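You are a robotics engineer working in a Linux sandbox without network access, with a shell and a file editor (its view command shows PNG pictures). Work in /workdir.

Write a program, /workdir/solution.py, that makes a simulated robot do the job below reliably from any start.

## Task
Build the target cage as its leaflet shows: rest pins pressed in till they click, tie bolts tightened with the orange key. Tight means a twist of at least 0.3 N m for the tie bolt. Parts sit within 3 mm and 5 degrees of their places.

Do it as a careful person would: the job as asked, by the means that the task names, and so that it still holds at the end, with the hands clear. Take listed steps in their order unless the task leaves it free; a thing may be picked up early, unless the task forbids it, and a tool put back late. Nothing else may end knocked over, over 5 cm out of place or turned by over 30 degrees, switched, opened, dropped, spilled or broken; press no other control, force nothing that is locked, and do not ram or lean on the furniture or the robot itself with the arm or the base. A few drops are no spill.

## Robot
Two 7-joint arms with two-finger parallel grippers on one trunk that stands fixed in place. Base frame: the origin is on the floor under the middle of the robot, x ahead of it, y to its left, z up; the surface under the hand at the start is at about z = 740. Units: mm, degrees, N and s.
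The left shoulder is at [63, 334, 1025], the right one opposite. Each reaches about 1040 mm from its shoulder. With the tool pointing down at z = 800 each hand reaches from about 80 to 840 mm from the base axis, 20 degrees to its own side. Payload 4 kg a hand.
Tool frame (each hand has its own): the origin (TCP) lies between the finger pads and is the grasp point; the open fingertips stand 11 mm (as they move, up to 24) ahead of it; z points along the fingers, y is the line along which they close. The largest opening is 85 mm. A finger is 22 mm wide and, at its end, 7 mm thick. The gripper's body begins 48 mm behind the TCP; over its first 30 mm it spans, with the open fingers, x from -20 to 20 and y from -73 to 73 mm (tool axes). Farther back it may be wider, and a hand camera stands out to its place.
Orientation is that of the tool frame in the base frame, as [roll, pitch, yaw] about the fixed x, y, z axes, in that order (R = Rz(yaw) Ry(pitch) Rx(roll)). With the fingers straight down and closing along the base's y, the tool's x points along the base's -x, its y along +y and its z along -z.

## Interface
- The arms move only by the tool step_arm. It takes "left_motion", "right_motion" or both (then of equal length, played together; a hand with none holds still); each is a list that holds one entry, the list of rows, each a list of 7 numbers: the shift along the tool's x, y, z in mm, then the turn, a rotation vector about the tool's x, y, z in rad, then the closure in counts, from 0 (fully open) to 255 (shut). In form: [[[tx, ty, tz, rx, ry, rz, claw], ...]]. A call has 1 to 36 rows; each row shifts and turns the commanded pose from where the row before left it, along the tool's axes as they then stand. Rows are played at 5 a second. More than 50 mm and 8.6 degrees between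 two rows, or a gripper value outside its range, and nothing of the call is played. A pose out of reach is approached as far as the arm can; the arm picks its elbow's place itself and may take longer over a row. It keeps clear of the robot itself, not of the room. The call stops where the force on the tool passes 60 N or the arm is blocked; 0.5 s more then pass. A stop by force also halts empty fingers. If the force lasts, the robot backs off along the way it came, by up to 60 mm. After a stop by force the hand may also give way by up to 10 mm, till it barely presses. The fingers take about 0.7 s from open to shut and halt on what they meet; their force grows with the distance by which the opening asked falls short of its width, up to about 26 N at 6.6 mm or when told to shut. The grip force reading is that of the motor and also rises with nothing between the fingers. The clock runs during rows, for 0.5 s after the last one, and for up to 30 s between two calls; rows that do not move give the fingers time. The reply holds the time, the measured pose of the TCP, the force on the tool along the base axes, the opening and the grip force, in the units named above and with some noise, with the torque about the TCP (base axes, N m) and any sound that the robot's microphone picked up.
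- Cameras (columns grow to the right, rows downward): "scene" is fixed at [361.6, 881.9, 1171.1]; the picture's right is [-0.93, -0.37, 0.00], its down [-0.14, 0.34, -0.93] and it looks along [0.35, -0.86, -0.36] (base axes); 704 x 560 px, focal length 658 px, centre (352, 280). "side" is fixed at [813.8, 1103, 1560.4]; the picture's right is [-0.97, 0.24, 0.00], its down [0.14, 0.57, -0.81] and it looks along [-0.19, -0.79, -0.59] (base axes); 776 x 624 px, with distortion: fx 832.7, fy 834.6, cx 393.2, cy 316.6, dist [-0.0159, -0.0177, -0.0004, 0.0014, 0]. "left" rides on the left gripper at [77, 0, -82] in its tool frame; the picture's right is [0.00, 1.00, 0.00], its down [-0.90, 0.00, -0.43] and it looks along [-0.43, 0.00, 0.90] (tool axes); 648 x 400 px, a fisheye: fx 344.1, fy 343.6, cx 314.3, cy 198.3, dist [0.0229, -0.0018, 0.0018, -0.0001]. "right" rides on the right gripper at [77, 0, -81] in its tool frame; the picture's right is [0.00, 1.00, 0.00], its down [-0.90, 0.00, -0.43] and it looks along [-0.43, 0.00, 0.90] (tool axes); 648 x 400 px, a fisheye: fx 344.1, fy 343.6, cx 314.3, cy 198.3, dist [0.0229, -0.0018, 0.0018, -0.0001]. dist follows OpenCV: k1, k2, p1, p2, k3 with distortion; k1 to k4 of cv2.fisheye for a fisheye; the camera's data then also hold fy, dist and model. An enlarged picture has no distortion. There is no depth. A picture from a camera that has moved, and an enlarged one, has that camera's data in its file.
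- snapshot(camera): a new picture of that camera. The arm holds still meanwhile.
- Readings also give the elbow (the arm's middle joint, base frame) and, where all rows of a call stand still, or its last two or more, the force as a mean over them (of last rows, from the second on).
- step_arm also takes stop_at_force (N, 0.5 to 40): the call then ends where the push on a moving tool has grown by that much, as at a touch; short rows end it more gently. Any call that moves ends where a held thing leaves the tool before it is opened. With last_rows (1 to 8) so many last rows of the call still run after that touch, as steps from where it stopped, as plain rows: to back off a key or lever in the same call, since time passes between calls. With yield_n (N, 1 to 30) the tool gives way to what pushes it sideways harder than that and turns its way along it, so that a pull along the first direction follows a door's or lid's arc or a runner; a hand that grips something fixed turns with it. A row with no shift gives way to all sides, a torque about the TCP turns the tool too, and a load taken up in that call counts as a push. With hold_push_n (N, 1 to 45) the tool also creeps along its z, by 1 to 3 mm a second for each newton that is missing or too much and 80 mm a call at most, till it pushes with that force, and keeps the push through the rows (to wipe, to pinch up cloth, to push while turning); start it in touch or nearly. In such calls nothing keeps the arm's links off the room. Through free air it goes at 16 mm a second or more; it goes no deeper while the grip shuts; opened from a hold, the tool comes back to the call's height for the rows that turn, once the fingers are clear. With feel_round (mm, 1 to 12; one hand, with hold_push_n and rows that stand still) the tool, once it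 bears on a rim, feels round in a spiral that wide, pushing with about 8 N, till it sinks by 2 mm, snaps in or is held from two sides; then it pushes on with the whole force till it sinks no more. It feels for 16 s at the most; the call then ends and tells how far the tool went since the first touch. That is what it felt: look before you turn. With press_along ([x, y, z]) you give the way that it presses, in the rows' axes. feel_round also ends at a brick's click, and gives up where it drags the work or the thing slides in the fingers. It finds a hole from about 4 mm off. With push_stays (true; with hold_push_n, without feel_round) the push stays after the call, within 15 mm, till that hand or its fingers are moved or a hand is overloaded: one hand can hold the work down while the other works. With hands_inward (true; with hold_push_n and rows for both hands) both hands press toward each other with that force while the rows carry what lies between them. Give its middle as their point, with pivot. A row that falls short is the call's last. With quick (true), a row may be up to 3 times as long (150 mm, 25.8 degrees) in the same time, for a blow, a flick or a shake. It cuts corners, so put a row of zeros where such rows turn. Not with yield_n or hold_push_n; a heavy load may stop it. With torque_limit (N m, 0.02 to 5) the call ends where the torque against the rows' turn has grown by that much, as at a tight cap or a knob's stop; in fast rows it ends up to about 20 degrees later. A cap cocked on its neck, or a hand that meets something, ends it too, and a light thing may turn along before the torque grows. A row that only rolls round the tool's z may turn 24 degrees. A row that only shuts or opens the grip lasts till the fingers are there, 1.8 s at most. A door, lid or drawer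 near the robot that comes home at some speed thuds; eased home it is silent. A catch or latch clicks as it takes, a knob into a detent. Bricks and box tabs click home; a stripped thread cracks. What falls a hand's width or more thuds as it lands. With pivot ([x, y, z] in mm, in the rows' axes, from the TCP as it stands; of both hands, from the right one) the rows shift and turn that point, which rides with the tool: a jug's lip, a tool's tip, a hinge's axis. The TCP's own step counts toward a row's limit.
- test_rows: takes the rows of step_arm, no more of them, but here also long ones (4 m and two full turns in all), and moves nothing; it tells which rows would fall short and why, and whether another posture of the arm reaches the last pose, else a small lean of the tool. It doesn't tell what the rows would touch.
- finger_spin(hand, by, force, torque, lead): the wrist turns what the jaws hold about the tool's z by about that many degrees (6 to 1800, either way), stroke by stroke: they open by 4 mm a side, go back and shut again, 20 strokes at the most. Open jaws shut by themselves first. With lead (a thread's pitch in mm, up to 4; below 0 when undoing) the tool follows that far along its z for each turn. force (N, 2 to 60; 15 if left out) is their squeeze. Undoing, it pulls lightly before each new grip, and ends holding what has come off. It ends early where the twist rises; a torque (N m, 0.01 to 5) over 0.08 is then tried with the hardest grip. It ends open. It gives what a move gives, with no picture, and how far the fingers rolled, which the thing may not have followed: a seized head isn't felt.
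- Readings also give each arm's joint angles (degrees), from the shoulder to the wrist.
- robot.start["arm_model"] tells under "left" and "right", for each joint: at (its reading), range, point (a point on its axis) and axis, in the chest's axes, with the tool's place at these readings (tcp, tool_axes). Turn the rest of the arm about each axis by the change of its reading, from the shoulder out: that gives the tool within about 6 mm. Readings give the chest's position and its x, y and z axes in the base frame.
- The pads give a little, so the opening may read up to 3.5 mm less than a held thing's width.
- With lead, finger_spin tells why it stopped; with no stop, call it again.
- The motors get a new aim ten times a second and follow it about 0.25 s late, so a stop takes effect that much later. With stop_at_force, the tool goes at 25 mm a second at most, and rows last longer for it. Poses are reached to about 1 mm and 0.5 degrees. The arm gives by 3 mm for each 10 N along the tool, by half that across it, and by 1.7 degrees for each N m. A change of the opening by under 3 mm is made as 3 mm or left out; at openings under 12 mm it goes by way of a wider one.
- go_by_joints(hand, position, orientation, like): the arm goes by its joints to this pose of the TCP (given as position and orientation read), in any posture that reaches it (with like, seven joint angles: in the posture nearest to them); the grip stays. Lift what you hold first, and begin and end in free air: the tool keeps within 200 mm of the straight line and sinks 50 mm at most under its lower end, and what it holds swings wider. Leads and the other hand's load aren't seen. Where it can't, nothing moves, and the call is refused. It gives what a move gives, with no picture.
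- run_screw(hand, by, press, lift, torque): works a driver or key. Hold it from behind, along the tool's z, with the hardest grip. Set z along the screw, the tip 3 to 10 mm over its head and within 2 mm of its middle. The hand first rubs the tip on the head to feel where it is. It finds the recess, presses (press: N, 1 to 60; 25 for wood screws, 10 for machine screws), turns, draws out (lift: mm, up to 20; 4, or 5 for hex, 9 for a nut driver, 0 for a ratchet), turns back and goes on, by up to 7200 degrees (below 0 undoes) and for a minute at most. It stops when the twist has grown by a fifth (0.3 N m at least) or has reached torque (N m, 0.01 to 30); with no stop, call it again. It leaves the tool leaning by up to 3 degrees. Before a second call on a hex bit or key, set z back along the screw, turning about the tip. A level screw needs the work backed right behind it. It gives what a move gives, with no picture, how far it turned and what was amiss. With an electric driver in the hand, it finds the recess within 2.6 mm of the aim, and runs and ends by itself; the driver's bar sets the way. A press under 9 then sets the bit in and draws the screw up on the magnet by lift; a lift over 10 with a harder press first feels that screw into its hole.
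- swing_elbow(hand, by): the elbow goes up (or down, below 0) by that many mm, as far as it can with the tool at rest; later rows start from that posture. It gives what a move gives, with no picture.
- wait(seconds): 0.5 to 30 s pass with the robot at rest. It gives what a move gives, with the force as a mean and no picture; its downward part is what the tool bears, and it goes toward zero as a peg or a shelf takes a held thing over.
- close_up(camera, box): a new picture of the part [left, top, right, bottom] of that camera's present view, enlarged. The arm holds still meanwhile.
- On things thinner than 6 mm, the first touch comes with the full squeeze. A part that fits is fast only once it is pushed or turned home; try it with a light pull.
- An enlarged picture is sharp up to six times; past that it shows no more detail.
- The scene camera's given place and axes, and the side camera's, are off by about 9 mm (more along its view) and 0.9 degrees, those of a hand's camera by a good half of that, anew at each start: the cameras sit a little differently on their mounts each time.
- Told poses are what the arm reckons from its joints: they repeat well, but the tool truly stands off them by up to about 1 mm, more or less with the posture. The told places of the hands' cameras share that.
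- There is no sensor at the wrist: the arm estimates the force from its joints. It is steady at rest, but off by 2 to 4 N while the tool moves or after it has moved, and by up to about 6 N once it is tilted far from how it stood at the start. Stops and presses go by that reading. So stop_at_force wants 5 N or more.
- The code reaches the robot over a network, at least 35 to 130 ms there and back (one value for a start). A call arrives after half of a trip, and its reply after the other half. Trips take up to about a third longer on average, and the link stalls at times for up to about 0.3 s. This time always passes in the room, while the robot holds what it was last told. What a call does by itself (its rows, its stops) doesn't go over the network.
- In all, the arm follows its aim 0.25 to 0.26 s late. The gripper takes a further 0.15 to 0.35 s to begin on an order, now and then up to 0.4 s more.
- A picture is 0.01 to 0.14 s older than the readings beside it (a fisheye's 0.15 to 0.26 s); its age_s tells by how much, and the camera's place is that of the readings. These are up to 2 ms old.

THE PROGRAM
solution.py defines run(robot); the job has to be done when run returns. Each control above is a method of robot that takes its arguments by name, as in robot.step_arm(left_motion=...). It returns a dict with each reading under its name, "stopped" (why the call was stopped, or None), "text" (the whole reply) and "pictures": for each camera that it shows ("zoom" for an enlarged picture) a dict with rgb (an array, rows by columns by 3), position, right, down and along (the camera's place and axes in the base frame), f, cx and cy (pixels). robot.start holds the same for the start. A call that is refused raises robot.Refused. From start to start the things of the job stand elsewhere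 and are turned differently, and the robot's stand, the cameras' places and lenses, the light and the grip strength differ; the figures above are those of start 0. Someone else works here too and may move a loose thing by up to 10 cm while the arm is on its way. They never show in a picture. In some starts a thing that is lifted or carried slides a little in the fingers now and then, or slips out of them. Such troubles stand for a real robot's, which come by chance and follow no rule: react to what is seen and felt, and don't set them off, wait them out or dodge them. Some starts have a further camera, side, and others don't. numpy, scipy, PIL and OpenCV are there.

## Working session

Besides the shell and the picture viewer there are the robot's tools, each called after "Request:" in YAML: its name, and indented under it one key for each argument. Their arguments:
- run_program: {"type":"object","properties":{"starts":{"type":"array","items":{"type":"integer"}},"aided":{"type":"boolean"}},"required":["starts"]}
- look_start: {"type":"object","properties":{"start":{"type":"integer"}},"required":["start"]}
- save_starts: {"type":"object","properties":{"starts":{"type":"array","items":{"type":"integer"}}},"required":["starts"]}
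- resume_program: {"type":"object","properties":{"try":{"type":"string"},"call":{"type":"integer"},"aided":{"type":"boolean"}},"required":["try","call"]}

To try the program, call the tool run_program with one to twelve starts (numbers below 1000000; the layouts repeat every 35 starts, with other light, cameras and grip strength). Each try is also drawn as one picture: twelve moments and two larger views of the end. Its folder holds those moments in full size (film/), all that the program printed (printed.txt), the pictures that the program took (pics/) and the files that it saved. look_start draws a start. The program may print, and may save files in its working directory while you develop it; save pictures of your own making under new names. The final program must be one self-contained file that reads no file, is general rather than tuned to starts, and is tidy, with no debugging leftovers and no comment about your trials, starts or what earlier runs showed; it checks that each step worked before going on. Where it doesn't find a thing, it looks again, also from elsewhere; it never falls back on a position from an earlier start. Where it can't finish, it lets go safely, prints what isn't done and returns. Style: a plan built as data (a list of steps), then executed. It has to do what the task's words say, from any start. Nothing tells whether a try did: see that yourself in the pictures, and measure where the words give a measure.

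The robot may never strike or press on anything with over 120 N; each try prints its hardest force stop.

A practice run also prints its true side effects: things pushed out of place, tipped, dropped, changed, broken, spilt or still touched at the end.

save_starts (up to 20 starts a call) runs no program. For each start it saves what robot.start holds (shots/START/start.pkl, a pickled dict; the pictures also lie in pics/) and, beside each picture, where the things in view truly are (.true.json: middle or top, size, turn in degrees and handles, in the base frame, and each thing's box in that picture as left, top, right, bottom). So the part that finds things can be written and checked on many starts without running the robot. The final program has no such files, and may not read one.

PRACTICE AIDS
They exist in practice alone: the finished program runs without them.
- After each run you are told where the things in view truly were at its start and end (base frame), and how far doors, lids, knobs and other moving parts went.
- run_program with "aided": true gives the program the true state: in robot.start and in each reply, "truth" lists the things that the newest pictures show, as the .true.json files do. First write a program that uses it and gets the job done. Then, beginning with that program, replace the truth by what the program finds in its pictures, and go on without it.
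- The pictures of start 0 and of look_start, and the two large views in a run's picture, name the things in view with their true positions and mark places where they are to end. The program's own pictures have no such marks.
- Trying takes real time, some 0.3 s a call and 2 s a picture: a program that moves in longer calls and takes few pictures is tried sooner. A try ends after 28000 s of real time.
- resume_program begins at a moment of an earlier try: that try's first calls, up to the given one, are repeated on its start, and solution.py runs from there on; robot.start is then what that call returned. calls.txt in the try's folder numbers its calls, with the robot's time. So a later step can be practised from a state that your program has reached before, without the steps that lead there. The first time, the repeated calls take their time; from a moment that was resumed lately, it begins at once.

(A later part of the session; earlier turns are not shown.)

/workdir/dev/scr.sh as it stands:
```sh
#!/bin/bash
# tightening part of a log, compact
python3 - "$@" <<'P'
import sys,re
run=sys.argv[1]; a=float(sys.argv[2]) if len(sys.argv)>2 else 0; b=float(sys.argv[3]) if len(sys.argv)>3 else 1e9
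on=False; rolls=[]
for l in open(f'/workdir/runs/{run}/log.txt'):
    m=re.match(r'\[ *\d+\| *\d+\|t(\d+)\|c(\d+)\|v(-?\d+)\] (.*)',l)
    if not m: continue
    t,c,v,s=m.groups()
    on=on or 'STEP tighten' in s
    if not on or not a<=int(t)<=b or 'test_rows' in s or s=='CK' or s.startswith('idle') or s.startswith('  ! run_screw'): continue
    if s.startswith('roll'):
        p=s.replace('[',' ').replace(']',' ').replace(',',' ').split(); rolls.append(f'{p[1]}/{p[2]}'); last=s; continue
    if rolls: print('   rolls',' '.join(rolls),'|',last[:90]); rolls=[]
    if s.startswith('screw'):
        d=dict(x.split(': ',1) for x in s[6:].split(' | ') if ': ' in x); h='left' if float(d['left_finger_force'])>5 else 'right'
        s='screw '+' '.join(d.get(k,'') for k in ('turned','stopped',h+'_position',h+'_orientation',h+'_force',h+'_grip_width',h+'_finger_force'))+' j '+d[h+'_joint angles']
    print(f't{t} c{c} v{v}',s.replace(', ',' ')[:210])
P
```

View /workdir/v/a.png

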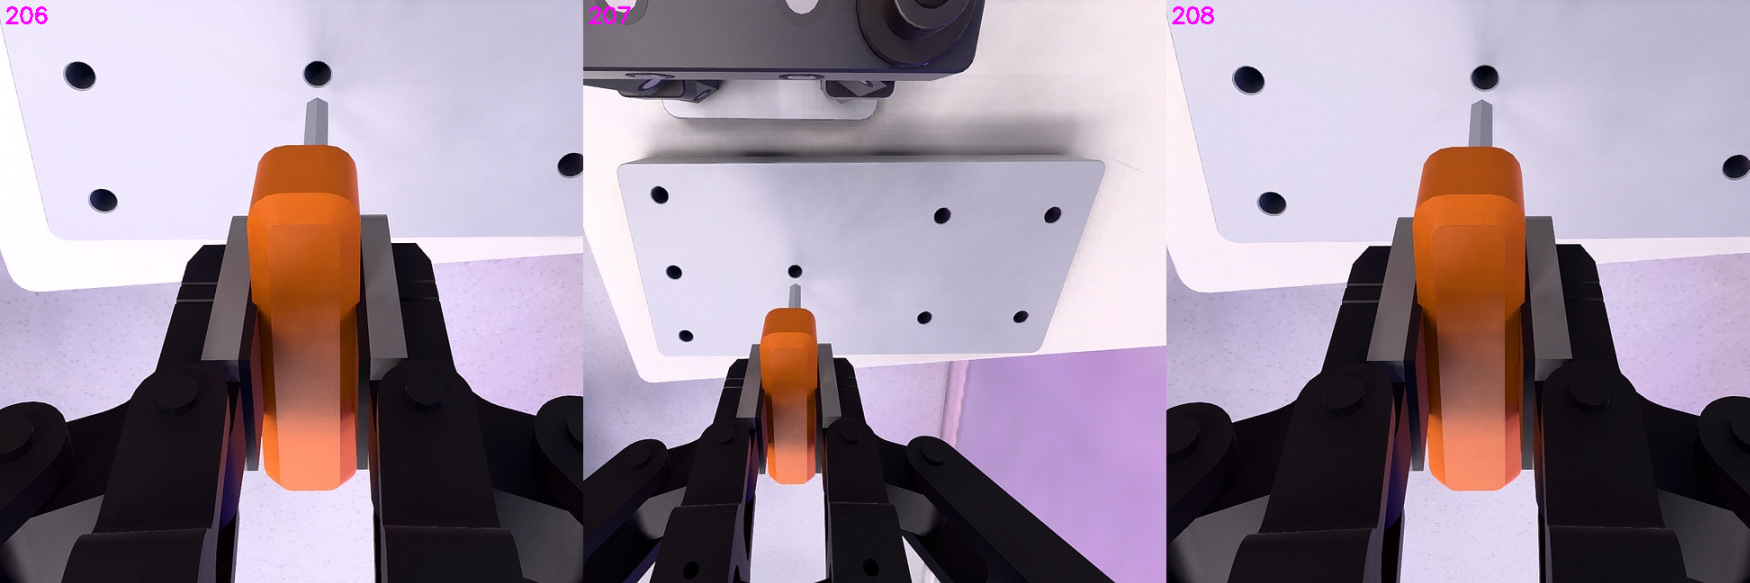

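```bash
cd /workdir/dev; cat t27.py; cat rep.py | head -70; python3 t27.py 3 0.9 024_start4:206,208 024_start19:154; cd ..; dev/scr.sh 024_start4 | head -70
```

```text
from rep import *
import sys
from rep import _ST,_KINDS
ims=[]
for spec in sys.argv[3:]:
    name,ks=spec.split(':'); r=Run(name)
    fits={(n,k):(name,T) for n,k,name,T in _ST['fits'] if k!='holder'}
    for k in map(int,ks.split(',')):
        v=r.view(k)
        nm,T=next(f for (n,_),f in fits.items() if n==k)
        im=overlay(v,[(_KINDS[nm].shape,T)])
        cv2.putText(im,name[9:]+':'+str(k),(5,25),0,.8,(255,0,255),2); ims.append(cv2.resize(im,(648,648*im.shape[0]//im.shape[1])))
        print(k,nm,v.focal[0],T[:3,3].round(1),'lean %.1f'%lean(T),tool_angles(v.tool).round(0),v.arm.name)
mont(ims,'/workdir/v/a.png',int(sys.argv[1]),float(sys.argv[2]))
from tools import *
import lay
OFFLINE=1
load(globals(),'zz'); exec(open('/workdir/dev/hook.py').read())
import json,types,time
from PIL import Image
def pic(f):
    d=json.load(open(f[:-4]+'.json')); d['rgb']=np.array(Image.open(f).convert('RGB')); return d
class Run:
    def __init__(s,d,name='bench.pkl'):
        s.d=sorted(glob.glob(f'/workdir/runs/{d}'+('' if 'start' in d else '*')))[0]; s.n=int(s.d.split('start')[1])
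        s.L=restore(s.d+'/'+name,None,Fitter); s.b=s.L.bench; s.arms={a.name:a for a in s.L.arms}
        st=[f for f in (s.d+'/bench.pkl',) if os.path.exists(f)]
        if st and name!='bench.pkl': restore(st[0],None,Lookout)
        s.views=list(_ST['views'])
        fs=[f for f in sorted(glob.glob(s.d+'/pics/*.png'),key=lambda f:int(os.path.basename(f).split('_')[0])) if not os.path.basename(f).startswith('000')]
        s.files=[None]*(len(s.views)-len(fs))+fs
    def view(s,k):
        name,cam,tool,op,c=s.views[k]; p=pic(s.files[k]); v=View(p,cam,[(hand_shape(round(op)),tool)]); v.rgb=p['rgb']; v.tool=tool; v.arm=s.arms[name]; return v
    def show(s,ks,cols=2,scale=1,out='/workdir/v/a.png',more=(),things=True):
        ims=[]
        for k in ks:
            v=s.view(k); im=np.ascontiguousarray(v.rgb[...,::-1])
            for t in s.b.things*things:
                if t.kind is not UNSEEN: im=overlay(v,[t.body],s.b.screens([t]),im=im)
            if more: im=overlay(v,more,im=im)
            cv2.putText(im,str(k),(5,25),0,.8,(255,0,255),2); ims.append(im)
        mont(ims,out,cols,scale)
    def table(s):
        for t in s.b.things: print('%-10s'%t.kind.name,t.pose[:3,3].round(1),'yaw %.0f lean %.0f'%(yaw_of(t.pose),lean(t.pose)),t.holder.kind.name if t.holder else '')
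206 key 751.1 [ 532.4 -261.3  869.8] lean 0.5 [85. -1.  0.] right
208 key 747.6 [ 531.5 -260.1  870. ] lean 0.1 [85. -2. -0.] right
154 key 759.4 [ 525.5 -206.7  870.7] lean 0.7 [82.  2.  0.] right
t927 c686 v176 STEP tighten the tie bolt at -80 36
t927 c687 v176 slide right long bar (0 0 0) 15.0 0.01 [-146.72 -31.19 0.0 0.0 0.0 0.0]
t932 c690 v177 take long bar right 15.0 1.0 220 [0.56 0.0 0.29 -0.08 0.04 -0.02] | err [1.2 0.3 0.3] -96.0 0
t937 c693 v177 grip 23.9 [-0.27 0.17 0.07]
t945 c695 v177 slid [9.77 2.03 0.04] None [3.76 -1.0 0.47 0.27 -0.69 0.01]
t950 c702 v180 holder plate 0.65 982 1559 [0.89 -0.09 0.05] -94.53 0.02 | err [1.1 0.7 0.1] -95.0 0
t950 c702 v180 STEP tighten the tie bolt at -80 36
t953 c706 v181 take key right 0.0 1.0 122 [-0.33 1.66 0.76 -0.5 0.18 0.13]
t959 c709 v181 grip 16.0 [0.14 -0.01 0.27]
t961 c710 v181 STEP tighten the tie bolt at -80 36
t965 c713 v182 load key 0.68 84 [0.32 0.63 0.16 0.11 0.19 0.07]
t965 c714 v183 holder plate 0.76 1525 2131 [-0.33 -0.51 -0.04] -94.73 0.04 | err [0.8 0.2 -0.0] -95.0 0
t965 c714 v183 bolt 0.57 61 [0.04 -0.26 0.04] tip [0.92 0.47 91.29] 0.41
t1026 c716 v183 screw 694.0  [578.6 -4.8 980.4] [179.5 0.2 -116.0] [1.0 0.6 0.4] 15.5 21.9 j [36.3 45.4 11.8 50.4 -8.9 85.0 -143.2]
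t1028 c717 v183 STEP tighten the tie bolt at -80 36
t1034 c720 v184 load key 0.79 104 [0.04 -0.08 0.07 -0.05 0.05 -0.01]
t1034 c721 v185 holder plate 0.75 1510 2128 [-0.23 0.12 -0.01] -94.71 0.03 | err [0.6 0.3 0.0] -95.0 0
t1034 c721 v185 bolt 0.61 62 [0.07 -0.16 0.04] tip [1.03 0.47 91.36] 0.44
t1080 c723 v185 screw 424.0 the grip bears no more twist [578.6 -4.4 973.2] [179.7 -0.2 118.1] [0.0 -0.5 0.5] 16.0 21.8 j [15.2 52.3 -47.9 50.7 35.9 88.3 68.0]
   rolls 0.07/0.0 0.52/0.0 0.5/0.0 | roll 0.5 0.0 [1.1, 0.5, 0.8] [0.0, 0.1] 62.6  
t1090 c730 v186 load key 0.77 101 [0.0 0.19 -0.14 0.06 0.32 -0.25]
t1090 c731 v187 holder plate 0.68 1095 1668 [0.19 0.42 0.1] -94.7 0.01 | err [0.8 0.7 0.1] -95.0 0
t1090 c731 v187 STEP tighten the tie bolt at 80 36
t1096 c734 v188 load key 0.75 98 [0.2 -0.14 -0.35 0.08 -0.43 0.11]
t1096 c735 v189 holder plate 0.74 1265 1723 [-1.11 -0.3 0.16] -94.51 0.02 | err [-0.3 0.5 0.2] -95.0 0
t1096 c735 v189 bolt 0.52 55 [-0.14 -0.41 0.05] tip [1.06 0.3 90.87] 0.38
t1162 c737 v189 screw 451.0  [564.0 -163.8 980.7] [-180.0 -0.1 -161.1] [-0.1 0.0 0.2] 15.5 21.5 j [24.5 33.0 11.3 73.5 -6.4 74.2 -174.3]
t1164 c738 v189 STEP tighten the tie bolt at 80 36
t1171 c741 v190 load key 0.78 101 [0.16 -0.01 -0.22 0.07 -0.06 0.19]
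t1171 c742 v191 holder plate 0.8 1297 1710 [-0.19 -0.25 0.18] -94.4 0.02 | err [-0.5 0.2 0.2] -95.0 0
t1171 c742 v191 bolt 0.58 59 [0.17 -0.3 0.03] tip [1.14 0.19 90.65] 0.38
t1227 c744 v191 screw 348.0 the grip bears no more twist [564.1 -163.5 973.0] [-179.2 -0.3 -68.6] [-0.4 -0.8 -0.1] 16.0 22.1 j [4.3 35.2 -25.0 74.5 15.1 72.7 -98.1]
   rolls 0.33/0.0 0.4/0.0 0.38/0.0 0.41/0.0 0.47/0.4 0.58/0.4 | roll 0.58 0.4 [1.4, -0.9, 0.1] [-0.0, 0.6] -108.1  
t1239 c754 v192 load key 0.68 88 [-0.11 0.3 0.18 -0.15 0.43 -0.18]
t1239 c755 v193 holder plate 0.9 1191 1344 [-0.81 -0.18 0.03] -94.49 0.05 | err [-1.3 0.0 0.1] -95.0 0
t1239 c755 v193 STEP tighten the tie bolt at -80 -36
t1246 c758 v194 load key 0.79 104 [0.12 -0.26 -0.31 -0.19 -0.21 -0.01]
t1246 c759 v195 holder plate 0.83 1286 1570 [1.4 0.64 -0.03] -94.95 0.06 | err [0.1 0.7 -0.0] -95.0 0
t1246 c759 v195 bolt 0.6 67 [0.21 -0.33 0.06] tip [1.49 0.73 90.52] 0.5
t1306 c761 v195 screw 674.0  [507.0 1.6 979.5] [179.8 0.3 -105.5] [0.0 -0.2 -0.5] 15.5 22.6 j [38.5 36.5 4.4 67.1 -3.0 76.4 -139.8]
t1308 c762 v195 STEP tighten the tie bolt at -80 -36
t1314 c765 v196 load key 0.78 101 [0.16 0.14 -0.23 0.08 0.12 -0.12]
t1314 c766 v197 holder plate 0.71 1064 1577 [0.64 -0.09 0.04] -95.0 0.02 | err [0.7 0.6 0.1] -95.0 0
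t1314 c766 v197 bolt 0.59 60 [0.27 -0.2 0.03] tip [1.83 0.75 90.29] 0.61
t1359 c768 v197 screw 433.0 the grip bears no more twist [507.4 2.2 972.6] [179.9 -0.4 122.5] [-0.9 1.8 2.4] 16.0 22.0 j [10.4 49.0 -59.7 66.4 40.6 84.7 59.6]
   rolls 0.14/0.0 0.46/0.0 0.56/0.0 | roll 0.56 0.0 [-0.3, -0.2, 1.1] [-0.0, 0.3] 54.5  
t1368 c775 v198 load key 0.76 100 [0.03 0.06 -0.08 0.02 0.49 -0.21]
t1368 c776 v199 holder plate 0.81 1650 2096 [-0.45 0.71 0.11] -95.21 0.03 | err [0.3 1.3 0.1] -95.0 0
t1368 c776 v199 STEP tighten the tie bolt at 80 -36
t1374 c779 v200 load key 0.77 101 [0.07 -0.09 -0.21 -0.08 -0.31 0.05]
t1374 c780 v201 holder plate 0.71 740 1070 [-0.16 -0.66 0.16] -94.95 0.03 | err [0.1 0.6 0.2] -95.0 0
t1374 c780 v201 bolt 0.61 64 [0.12 -0.13 0.03] tip [2.21 0.82 89.99] 0.8
t1436 c782 v201 screw 381.0  [492.3 -156.6 980.8] [-179.9 -0.7 -108.7] [-1.4 -0.5 -0.1] 15.5 21.7 j [-3.9 30.6 -41.5 86.0 21.4 71.8 -149.2]
t1438 c783 v201 STEP tighten the tie bolt at 80 -36
t1444 c786 v202 load key 0.77 101 [0.0 -0.05 0.09 -0.04 -0.39 0.24]
t1444 c787 v203 holder plate 0.72 776 1095 [-0.26 -0.13 0.14] -94.87 0.03 | err [-0.2 0.5 0.2] -95.0 0
t1444 c787 v203 bolt 0.6 65 [0.29 -0.05 0.02] tip [1.63 0.83 90.09] 0.42
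t1502 c789 v203 screw 509.0 the grip bears no more twist [492.3 -156.8 972.5] [-179.6 -0.3 -119.2] [-0.4 1.2 0.2] 16.0 21.5 j [14.2 25.5 -11.5 88.1 5.9 66.9 -146.2]
   rolls 0.24/0.0 0.36/0.0 0.37/0.0 0.36/0.4 0.56/0.4 0.48/0.8 | roll 0.48 0.8 [-1.2, -2.1, 1.4] [-0.0, 0.2] -156.6  
t1514 c799 v204 load key 0.76 102 [0.02 -0.02 -0.15 0.01 0.86 -0.11]
t1514 c800 v205 holder plate 0.77 1571 2063 [-0.24 0.14 0.01] -95.12 0.07 | err [-0.4 0.6 0.0] -95.0 0
t1514 c800 v205 STEP put the key back
t1523 c803 v206 load key 0.76 101 [0.0 0.12 -0.16 -0.01 0.35 -0.06]
t1523 c804 v207 holder rack 0.95 436 463 [-0.81 1.6 -0.26] -4.22 0.04
t1528 c806 v207 lower 26.0 27.64 27.64 [0.26 0.31] [-0.5 -1.6 1.0] 
t1530 c809 v208 load key 0.76 101 [-0.01 -0.07 0.02 0.21 0.03 0.15]
t1530 c810 v209 holder rack 0.98 445 462 [0.5 -0.26 -0.19] -4.25 0.04
t1534 c812 v209 lower 26.0 27.56 27.56 [0.51 0.38] [-0.4 -0.7 0.4] 
t1537 c815 v210 load key 0.76 101 [0.03 0.07 -0.06 0.13 0.01 -0.03]
t1537 c816 v211 holder rack 0.96 434 462 [-0.18 -0.14 -0.23] -4.28 0.05Exception ignored on flushing sys.stdout:
BrokenPipeError: [Errno 32] Broken pipe
```

View /workdir/v/a.png

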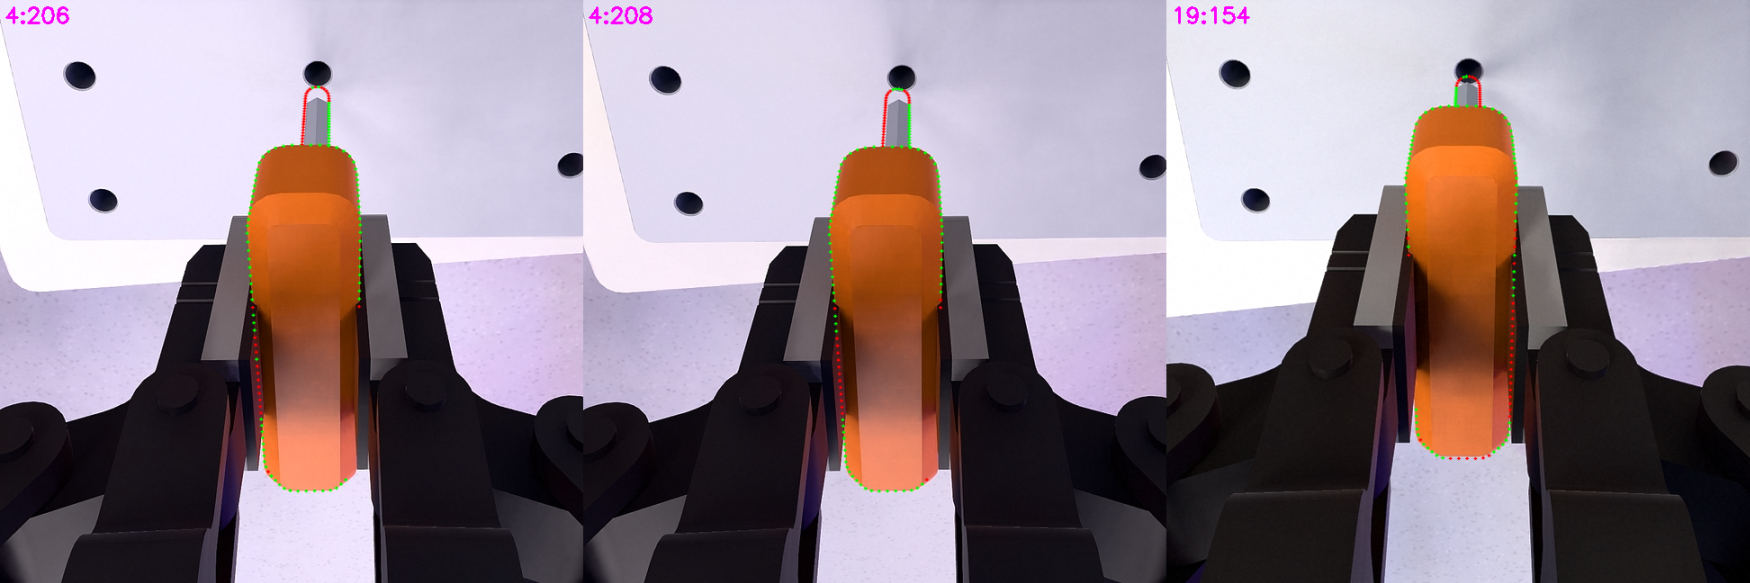

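```bash
cd /workdir; for s in 13 22 23; do echo == $s; dev/scr.sh 024_start$s 2>/dev/null | grep -v "holder\|STEP" | cut -c1-190 | head -44 | awk '/TROUBLE/{n++} n<3'; done
```

```text
== 13
t730 c532 v130 slide right long bar (0 0 0) 20.0 0.41 [-239.42 -16.74 0.0 0.0 0.0 0.0]
t735 c535 v131 take long bar right 20.0 0.99 209 [0.39 -0.19 0.25 -0.18 -0.03 -0.03] | err [-0.1 0.8 0.1] -88.0 0
t740 c538 v131 grip 24.1 [0.34 -0.48 1.18]
t752 c541 v131 slid [9.91 -0.83 -0.98] None [4.31 -3.85 1.68 -0.18 -0.75 -0.3]
t759 c550 v134 unwind right [80.5 38.9 85.3 82.2 121.3 -93.2 -88.6] [430.6 38.2 1070.08]
t776 c556 v135 take key right 0.0 0.93 114 [1.07 0.73 0.78 -1.03 0.09 -0.02]
t782 c559 v135 grip 15.5 [-0.59 -0.02 -0.09]
t787 c563 v136 load key 0.69 68 [0.28 -0.26 0.04 -0.01 0.06 0.13]
t787 c564 v137 bolt 0.51 54 [-0.32 -0.06 0.07] tip [-0.13 -0.25 90.81] 0.24
t841 c566 v137 screw 0.0 the bit has found no recess [502.4 126.9 982.6] [-179.9 -0.9 94.5] [0.6 -0.8 3.9] 15.5 30.2 j [32.1 55.3 -46.8 40.9 36.2 92.9 33.8]
t845 c570 v138 load key 0.8 88 [0.79 0.37 0.13 -0.03 -0.13 -0.01]
t845 c571 v139 bolt 0.6 61 [-0.01 0.05 0.04] tip [0.47 0.15 90.93] 0.38
t902 c573 v139 screw 624.0  [502.7 126.3 982.5] [179.9 -0.8 -104.7] [0.4 -0.2 -0.7] 15.9 29.6 j [48.3 50.5 7.7 39.7 -5.7 90.8 -148.1]
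t910 c577 v140 load key 0.8 80 [-0.16 -0.18 3.4 -0.14 -0.53 0.2]
t910 c578 v141 bolt 0.67 67 [0.19 0.29 0.02] tip [-0.48 0.19 94.32] 0.92
t954 c580 v141 screw 33.0 the twist has grown [502.6 126.2 976.9] [-179.5 -0.6 -35.9] [-0.2 1.0 -0.3] 15.9 29.7 j [37.7 51.4 -25.6 42.6 20.3 88.5 -90.7]
   rolls 0.13/0.0 0.46/0.0 0.6/0.4 | roll 0.6 0.4 [1.4, -0.3, 0.3] [0.0, 0.5] -95.7  
t963 c587 v142 load key 0.92 93 [0.04 0.07 0.18 -0.03 0.59 -0.29]
t967 c591 v144 load key 0.87 91 [-0.09 -0.08 -0.1 -0.13 -0.25 0.09]
t967 c592 v145 bolt 0.49 53 [-0.23 -0.31 0.06] tip [-0.01 0.41 94.41] 0.65
t1029 c594 v145 screw 663.0  [506.9 -33.6 984.1] [-179.9 -0.9 -104.6] [1.4 -0.3 -1.1] 15.9 29.9 j [30.7 34.3 -5.8 70.6 4.0 75.9 -141.0]
t1036 c598 v146 load key 0.89 91 [-0.05 0.09 0.07 0.07 -0.43 0.01]
t1036 c599 v147 bolt 0.62 63 [-0.08 -0.34 0.07] tip [-0.71 0.4 94.48] 1.03
t1082 c601 v147 screw 459.0 the twist has grown [507.7 -33.6 976.7] [179.9 -0.8 93.9] [1.5 0.6 -1.0] 15.9 29.9 j [5.5 45.3 -58.1 71.5 37.1 81.6 34.2]
   rolls -0.01/0.0 0.29/0.0 0.55/0.0 0.68/0.4 | roll 0.68 0.4 [1.4, -0.7, -1.9] [-0.0, 0.5] 27.7  
t1092 c609 v148 load key 0.85 87 [-0.03 0.05 0.02 -0.03 0.81 -0.25]
t1095 c613 v150 load key 0.89 86 [0.12 -0.26 -0.04 0.19 -0.33 0.18]
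t1095 c614 v151 bolt 0.54 57 [-0.02 0.12 0.03] tip [0.1 -0.04 94.47] 0.52
t1156 c616 v151 screw 664.0  [430.2 124.1 983.8] [179.8 -1.0 -94.5] [1.6 1.2 -1.4] 15.9 30.4 j [53.7 41.6 6.2 56.8 -3.6 82.7 -143.1]
t1164 c620 v152 load key 0.88 87 [0.08 0.1 -0.04 0.06 -0.27 0.27]
t1164 c621 v153 bolt 0.58 62 [0.15 -0.05 0.05] tip [-0.22 -0.04 94.42] 0.78
t1215 c623 v153 screw 398.0 the twist has grown [430.9 123.7 978.7] [179.7 -1.7 107.0] [-0.5 -1.1 0.5] 15.9 29.8 j [31.4 46.5 -43.8 59.7 29.6 82.5 38.7]
   rolls -0.18/0.0 -0.02/0.0 0.4/0.0 0.62/0.4 | roll 0.62 0.4 [1.5, 1.2, 0.2] [0.0, 0.9] 32.4  
t1225 c631 v154 load key 0.8 81 [0.73 0.13 0.57 -0.01 0.21 -0.16]
t1230 c635 v156 load key 0.82 82 [0.09 -0.07 0.18 0.1 0.43 0.0]
t1230 c636 v157 bolt 0.51 55 [0.42 -0.18 0.02] tip [1.55 -0.12 95.18] 0.15
t1294 c638 v157 screw 0.0 the bit has found no recess [432.6 -36.2 986.8] [179.5 -1.5 142.6] [0.4 -0.2 0.1] 15.9 30.4 j [3.7 37.0 -58.6 83.8 30.5 76.1 78.6]
t1300 c642 v158 load key 0.85 84 [-0.16 0.13 0.17 0.04 0.36 -0.07]
t1300 c643 v159 bolt 0.69 69 [0.38 -0.02 0.05] tip [1.93 -0.05 95.35] 0.23
t1364 c645 v159 screw 0.0 the bit has found no recess [430.6 -38.3 986.6] [-179.9 -1.4 5.9] [1.2 -0.5 0.5] 15.9 29.5 j [4.4 35.7 -58.3 85.7 32.0 75.0 -59.8]
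t1368 c649 v160 load key 0.76 89 [0.34 0.21 -0.15 0.03 0.14 0.15]
t1368 c650 v161 bolt 0.61 63 [0.28 -0.27 0.02] tip [2.48 0.12 95.19] 0.38
t1433 c652 v161 screw 0.0 the bit has found no recess [431.8 -36.3 985.8] [179.9 -1.8 84.8] [1.0 -0.1 -1.2] 15.9 29.7 j [4.7 34.7 -55.1 85.4 28.3 73.4 22.5]
t1435 c653 v161 TROUBLE the key does not find the bolt's recess
== 22
t1212 c846 v202 slide right long bar (0 0 0) 15.0 0.02 [-119.71 8.37 0.0 0.0 0.0 0.0]
t1217 c849 v203 take long bar right 15.0 0.97 207 [0.66 0.78 0.19 -0.13 0.04 0.07] | err [-0.7 -0.7 -0.7] -87.0 0
t1222 c852 v203 grip 23.9 [0.27 0.25 -0.76]
t1229 c854 v203 slid [7.36 1.29 -0.54] None [3.21 -1.37 -0.36 -0.18 -0.38 -0.3]
t1237 c865 v207 take key right 0.0 1.0 122 [-0.17 -1.0 0.89 -0.44 -0.33 -0.13]
t1243 c868 v207 grip 15.5 [-0.78 0.58 -0.61]
t1249 c872 v208 load key 0.81 101 [0.3 -0.2 -0.27 -0.2 -0.01 -0.01]
t1249 c873 v209 bolt 0.53 57 [-0.07 -0.04 0.05] tip [-0.44 0.1 89.99] 0.23
t1317 c875 v209 screw 441.0  [606.3 -170.3 978.1] [-179.6 -0.4 -125.3] [-1.3 0.2 -1.6] 15.5 39.8 j [11.9 39.0 -9.3 63.4 6.5 78.1 -145.8]
t1324 c879 v210 load key 0.79 89 [0.52 0.08 4.5 -0.0 0.48 0.11]
t1324 c880 v211 bolt 0.56 54 [0.27 0.18 0.0] tip [0.8 0.19 94.48] 0.42
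t1374 c882 v211 screw 535.0 the twist has grown [607.7 -171.1 976.4] [-179.8 -0.2 -9.2] [-1.1 0.4 0.8] 16.1 39.9 j [1.9 41.8 -30.0 63.2 19.8 79.4 -38.1]
   rolls 0.01/0.0 0.46/0.0 0.3/0.0 0.47/0.0 0.52/0.0 0.52/0.0 | roll 0.52 0.0 [0.1, 1.3, 0.6] [-0.0, 0.9] -47.8  
t1386 c892 v212 load key 0.88 100 [0.08 0.08 -0.03 -0.03 -0.14 -0.27]
t1390 c896 v214 load key 0.82 97 [-0.01 -0.11 0.09 -0.02 0.5 0.03]
t1390 c897 v215 bolt 0.46 52 [-0.05 0.33 0.01] tip [1.42 0.23 94.55] 0.78
t1455 c899 v215 screw 0.0 the bit has found no recess [598.7 -14.1 984.7] [179.9 -1.6 166.5] [-0.5 1.7 1.0] 15.5 39.7 j [13.4 58.6 -62.2 41.4 48.1 98.0 116.8]
t1461 c903 v216 load key 0.78 89 [-0.02 0.02 0.13 -0.05 0.88 0.16]
t1461 c904 v217 bolt 0.61 59 [-0.04 0.35 0.03] tip [2.71 0.33 94.64] 1.64
t1526 c906 v217 screw 0.0 the bit has found no recess [596.8 -17.0 984.4] [179.8 -1.6 -159.9] [-0.7 1.0 -1.8] 15.5 40.0 j [12.8 60.0 -67.6 41.7 53.1 100.1 148.6]
t1536 c910 v218 load key 0.86 97 [0.07 0.12 -0.29 0.12 -0.28 -0.05]
t1536 c911 v219 bolt 0.16 26 [0.31 0.51 -0.01] tip [2.36 0.27 94.37] 1.34
t1600 c913 v219 screw 0.0 the bit has found no recess [597.0 -9.5 984.2] [179.7 -1.3 76.8] [-1.7 -1.1 0.6] 15.5 40.1 j [21.0 49.0 -26.6 46.4 19.2 86.7 36.9]
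t1602 c914 v219 TROUBLE the key does not find the bolt's recess
t1606 c917 v220 load key 0.86 97 [-0.16 -0.13 0.26 -0.05 0.52 0.06]
t1609 c920 v221 lower 26.0 27.57 27.57 [0.98 0.28] [-1.3 0.3 1.1] 
t1612 c923 v222 load key 0.8 94 [-0.02 -0.02 0.06 -0.03 0.12 0.05]
t1616 c926 v223 lower 26.0 27.86 27.86 [1.35 -1.47] [-1.4 0.6 0.1] 
t1618 c929 v224 load key 0.83 96 [-0.03 0.01 0.05 0.01 -0.11 -0.01]
t1622 c932 v225 lower 26.0 27.62 27.62 [-0.81 0.13] [-1.4 0.2 0.8] 
t1624 c935 v226 load key 0.81 90 [-0.01 0.03 0.02 0.01 0.02 -0.05]
t1628 c938 v227 lower 26.0 27.64 27.64 [0.27 -0.23] [0.7 1.8 1.4] 
t1631 c941 v228 load key 0.81 92 [-0.04 0.01 0.06 0.01 -0.14 -0.02]
t1635 c944 v229 lower 26.0 27.66 27.66 [0.7 -0.51] [-0.6 0.9 0.5] 
t1637 c947 v230 load key 0.84 94 [-0.06 -0.02 0.08 -0.01 -0.3 0.05]
t1641 c950 v231 lower 26.0 27.45 27.45 [1.13 0.55] [-0.5 1.3 1.9] 
t1643 c953 v232 load key 0.81 90 [0.03 0.02 -0.04 -0.01 0.25 -0.02]
t1648 c956 v233 lower 26.0 27.64 27.64 [-0.2 1.16] [0.9 0.3 0.9] 
t1650 c959 v234 load key 0.84 94 [0.02 -0.02 -0.03 -0.01 -0.01 0.03]
t1654 c962 v235 lower 26.0 27.54 27.54 [-0.23 1.12] [-0.7 -0.3 0.7] 
t1656 c965 v236 load key 0.8 89 [0.03 -0.01 -0.05 -0.0 0.1 0.01]
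t1660 c968 v237 lower 26.0 27.52 27.52 [0.66 -0.26] [-1.4 -0.8 0.7] 
t1663 c971 v238 load key 0.8 95 [-0.01 -0.01 0.02 0.01 -0.06 0.02]
t1667 c974 v239 lower 26.0 27.67 27.67 [-0.41 0.35] [-0.1 -1.0 1.1] 
== 23
t771 c563 v136 slide right long bar (0 0 0) 15.0 0.01 [-126.86 -46.17 0.0 0.0 0.0 0.0]
t776 c566 v137 take long bar right 15.0 0.99 215 [-0.15 -1.05 0.14 0.13 -0.07 -0.16] | err [0.2 -1.0 -0.1] -96.0 0
t780 c569 v137 grip 24.0 [0.15 -0.34 -0.54]
t788 c571 v137 slid [6.88 2.84 -1.62] None [4.6 1.48 0.96 0.08 -0.49 0.26]
t797 c582 v141 take key right 0.0 1.0 122 [1.83 -1.77 0.58 0.08 0.19 -0.3]
t802 c585 v141 grip 15.7 [0.12 -0.29 0.23]
t808 c589 v142 load key 0.82 126 [-0.31 -0.4 -0.16 0.09 0.22 0.1]
t808 c590 v143 bolt 0.5 56 [-0.41 -0.74 0.1] tip [0.48 -0.53 90.93] 0.33
t862 c592 v143 screw 0.0 the bit has found no recess [588.0 3.8 981.5] [179.4 -1.2 80.5] [-1.8 -0.4 6.8] 15.7 23.0 j [14.8 55.0 -55.0 46.6 42.2 91.7 29.0]
t866 c596 v144 load key 0.75 95 [0.11 0.17 0.13 -0.03 0.65 -0.15]
t866 c597 v145 bolt 0.58 57 [0.41 -0.27 0.05] tip [1.56 -0.31 91.05] 0.98
t919 c599 v145 screw 634.0  [587.0 3.7 979.6] [179.9 0.1 -105.8] [-1.1 -0.5 1.0] 15.7 22.5 j [31.5 47.5 -1.8 46.1 1.2 86.3 -138.6]
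t927 c603 v146 load key 0.81 108 [-0.03 0.02 -0.13 -0.07 -0.0 -0.11]
t927 c604 v147 bolt 0.69 69 [0.29 -0.11 0.05] tip [1.52 -0.2 90.92] 0.97
t977 c606 v147 screw 381.0 the grip bears no more twist [588.5 2.7 973.2] [179.8 0.3 180.0] [0.9 0.7 1.9] 15.9 23.3 j [15.2 55.9 -54.8 46.4 42.7 92.0 128.5]
   rolls 0.01/0.0 0.04/0.0 0.31/0.0 0.44/0.0 0.51/0.6 0.47/0.8 0.57/1.7 | roll 0.57 1.7 [-1.0, 0.8, 2.4] [-0.1, 0.0] 115.6  
t990 c617 v148 load key 0.76 108 [0.31 -0.4 -0.18 -0.05 0.6 0.02]
t997 c621 v150 load key 0.81 107 [0.16 0.38 -0.33 -0.21 -0.38 -0.25]
t997 c622 v151 bolt 0.57 66 [-0.22 -0.88 0.08] tip [2.31 0.17 90.4] 1.22
t1068 c624 v151 screw 592.0  [575.0 -155.1 984.5] [-179.7 0.5 -153.7] [-0.6 0.3 -0.5] 15.9 22.9 j [22.5 34.2 6.9 70.4 -3.8 75.1 -169.6]
t1076 c628 v152 load key 0.82 104 [0.58 0.02 4.27 -0.01 -0.06 0.04]
t1076 c629 v153 bolt 0.49 51 [-0.05 -0.6 0.05] tip [2.8 0.21 94.67] 1.16
t1114 c631 v153 screw 0.0 the bit has found no recess [571.8 -155.9 984.4] [-179.7 0.5 -133.1] [0.5 0.3 8.7] 15.9 22.6 j [-12.7 63.8 -95.0 69.6 67.0 102.8 166.2]
t1122 c635 v154 load key 0.78 105 [-0.02 -0.06 0.12 0.09 0.52 0.11]
t1122 c636 v155 bolt 0.49 52 [0.34 -0.26 0.03] tip [3.54 0.02 94.78] 1.65
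t1175 c638 v155 screw 270.0  [573.9 -156.1 983.8] [-179.9 0.1 -116.0] [0.0 0.7 0.7] 15.9 22.9 j [10.0 35.5 -15.9 69.8 9.4 75.8 -141.4]
t1184 c642 v156 load key 0.79 101 [0.01 0.05 0.03 -0.03 0.02 -0.09]
t1184 c643 v157 bolt 0.75 72 [0.42 -0.36 0.06] tip [3.59 0.11 94.8] 1.68
t1228 c645 v157 screw 0.0 the bit has found no recess [572.1 -158.1 983.0] [-179.8 0.4 -138.1] [-0.9 1.1 7.4] 15.9 22.6 j [-12.8 64.8 -96.6 69.7 68.4 103.9 160.8]
t1238 c649 v158 load key 0.81 97 [0.26 0.08 -0.42 0.13 -0.23 0.03]
t1238 c650 v159 bolt 0.67 70 [-0.17 -1.22 -0.0] tip [3.51 0.0 94.4] 1.44
t1303 c652 v159 screw 0.0 the bit has found no recess [573.1 -154.9 978.0] [179.8 0.8 96.9] [-1.3 -0.6 1.5] 15.9 22.8 j [-8.2 47.0 -60.1 69.5 40.4 84.5 50.3]
t1304 c653 v159 TROUBLE the key does not find the bolt's recess
t1308 c656 v160 load key 0.78 108 [-0.09 -0.21 0.2 -0.14 0.31 0.06]
t1312 c659 v161 lower 26.0 28.14 28.14 [1.44 -0.6] [0.7 0.0 2.7] 
t1314 c662 v162 load key 0.79 106 [-0.07 0.09 0.07 -0.19 -0.1 -0.12]
t1318 c665 v163 lower 26.0 27.86 27.86 [0.61 -0.99] [0.6 -0.4 1.1] 
t1321 c668 v164 load key 0.81 106 [-0.03 0.03 0.01 0.2 -0.01 -0.08]
t1325 c671 v165 lower 26.0 27.82 27.82 [0.44 0.01] [-0.2 -1.0 2.6] 
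t1328 c674 v166 load key 0.76 105 [-0.04 -0.13 0.05 -0.05 -0.1 0.24]
t1331 c677 v167 lower 26.0 27.77 27.77 [0.42 -0.64] [0.6 -0.9 0.8] 
t1334 c680 v168 load key 0.8 106 [-0.02 0.09 0.04 0.05 -0.1 -0.1]
t1338 c683 v169 lower 26.0 27.75 27.75 [0.32 -1.16] [1.3 -0.1 -0.1] 
t1341 c686 v170 load key 0.8 111 [-0.04 -0.06 0.04 0.03 -0.07 0.08]
```

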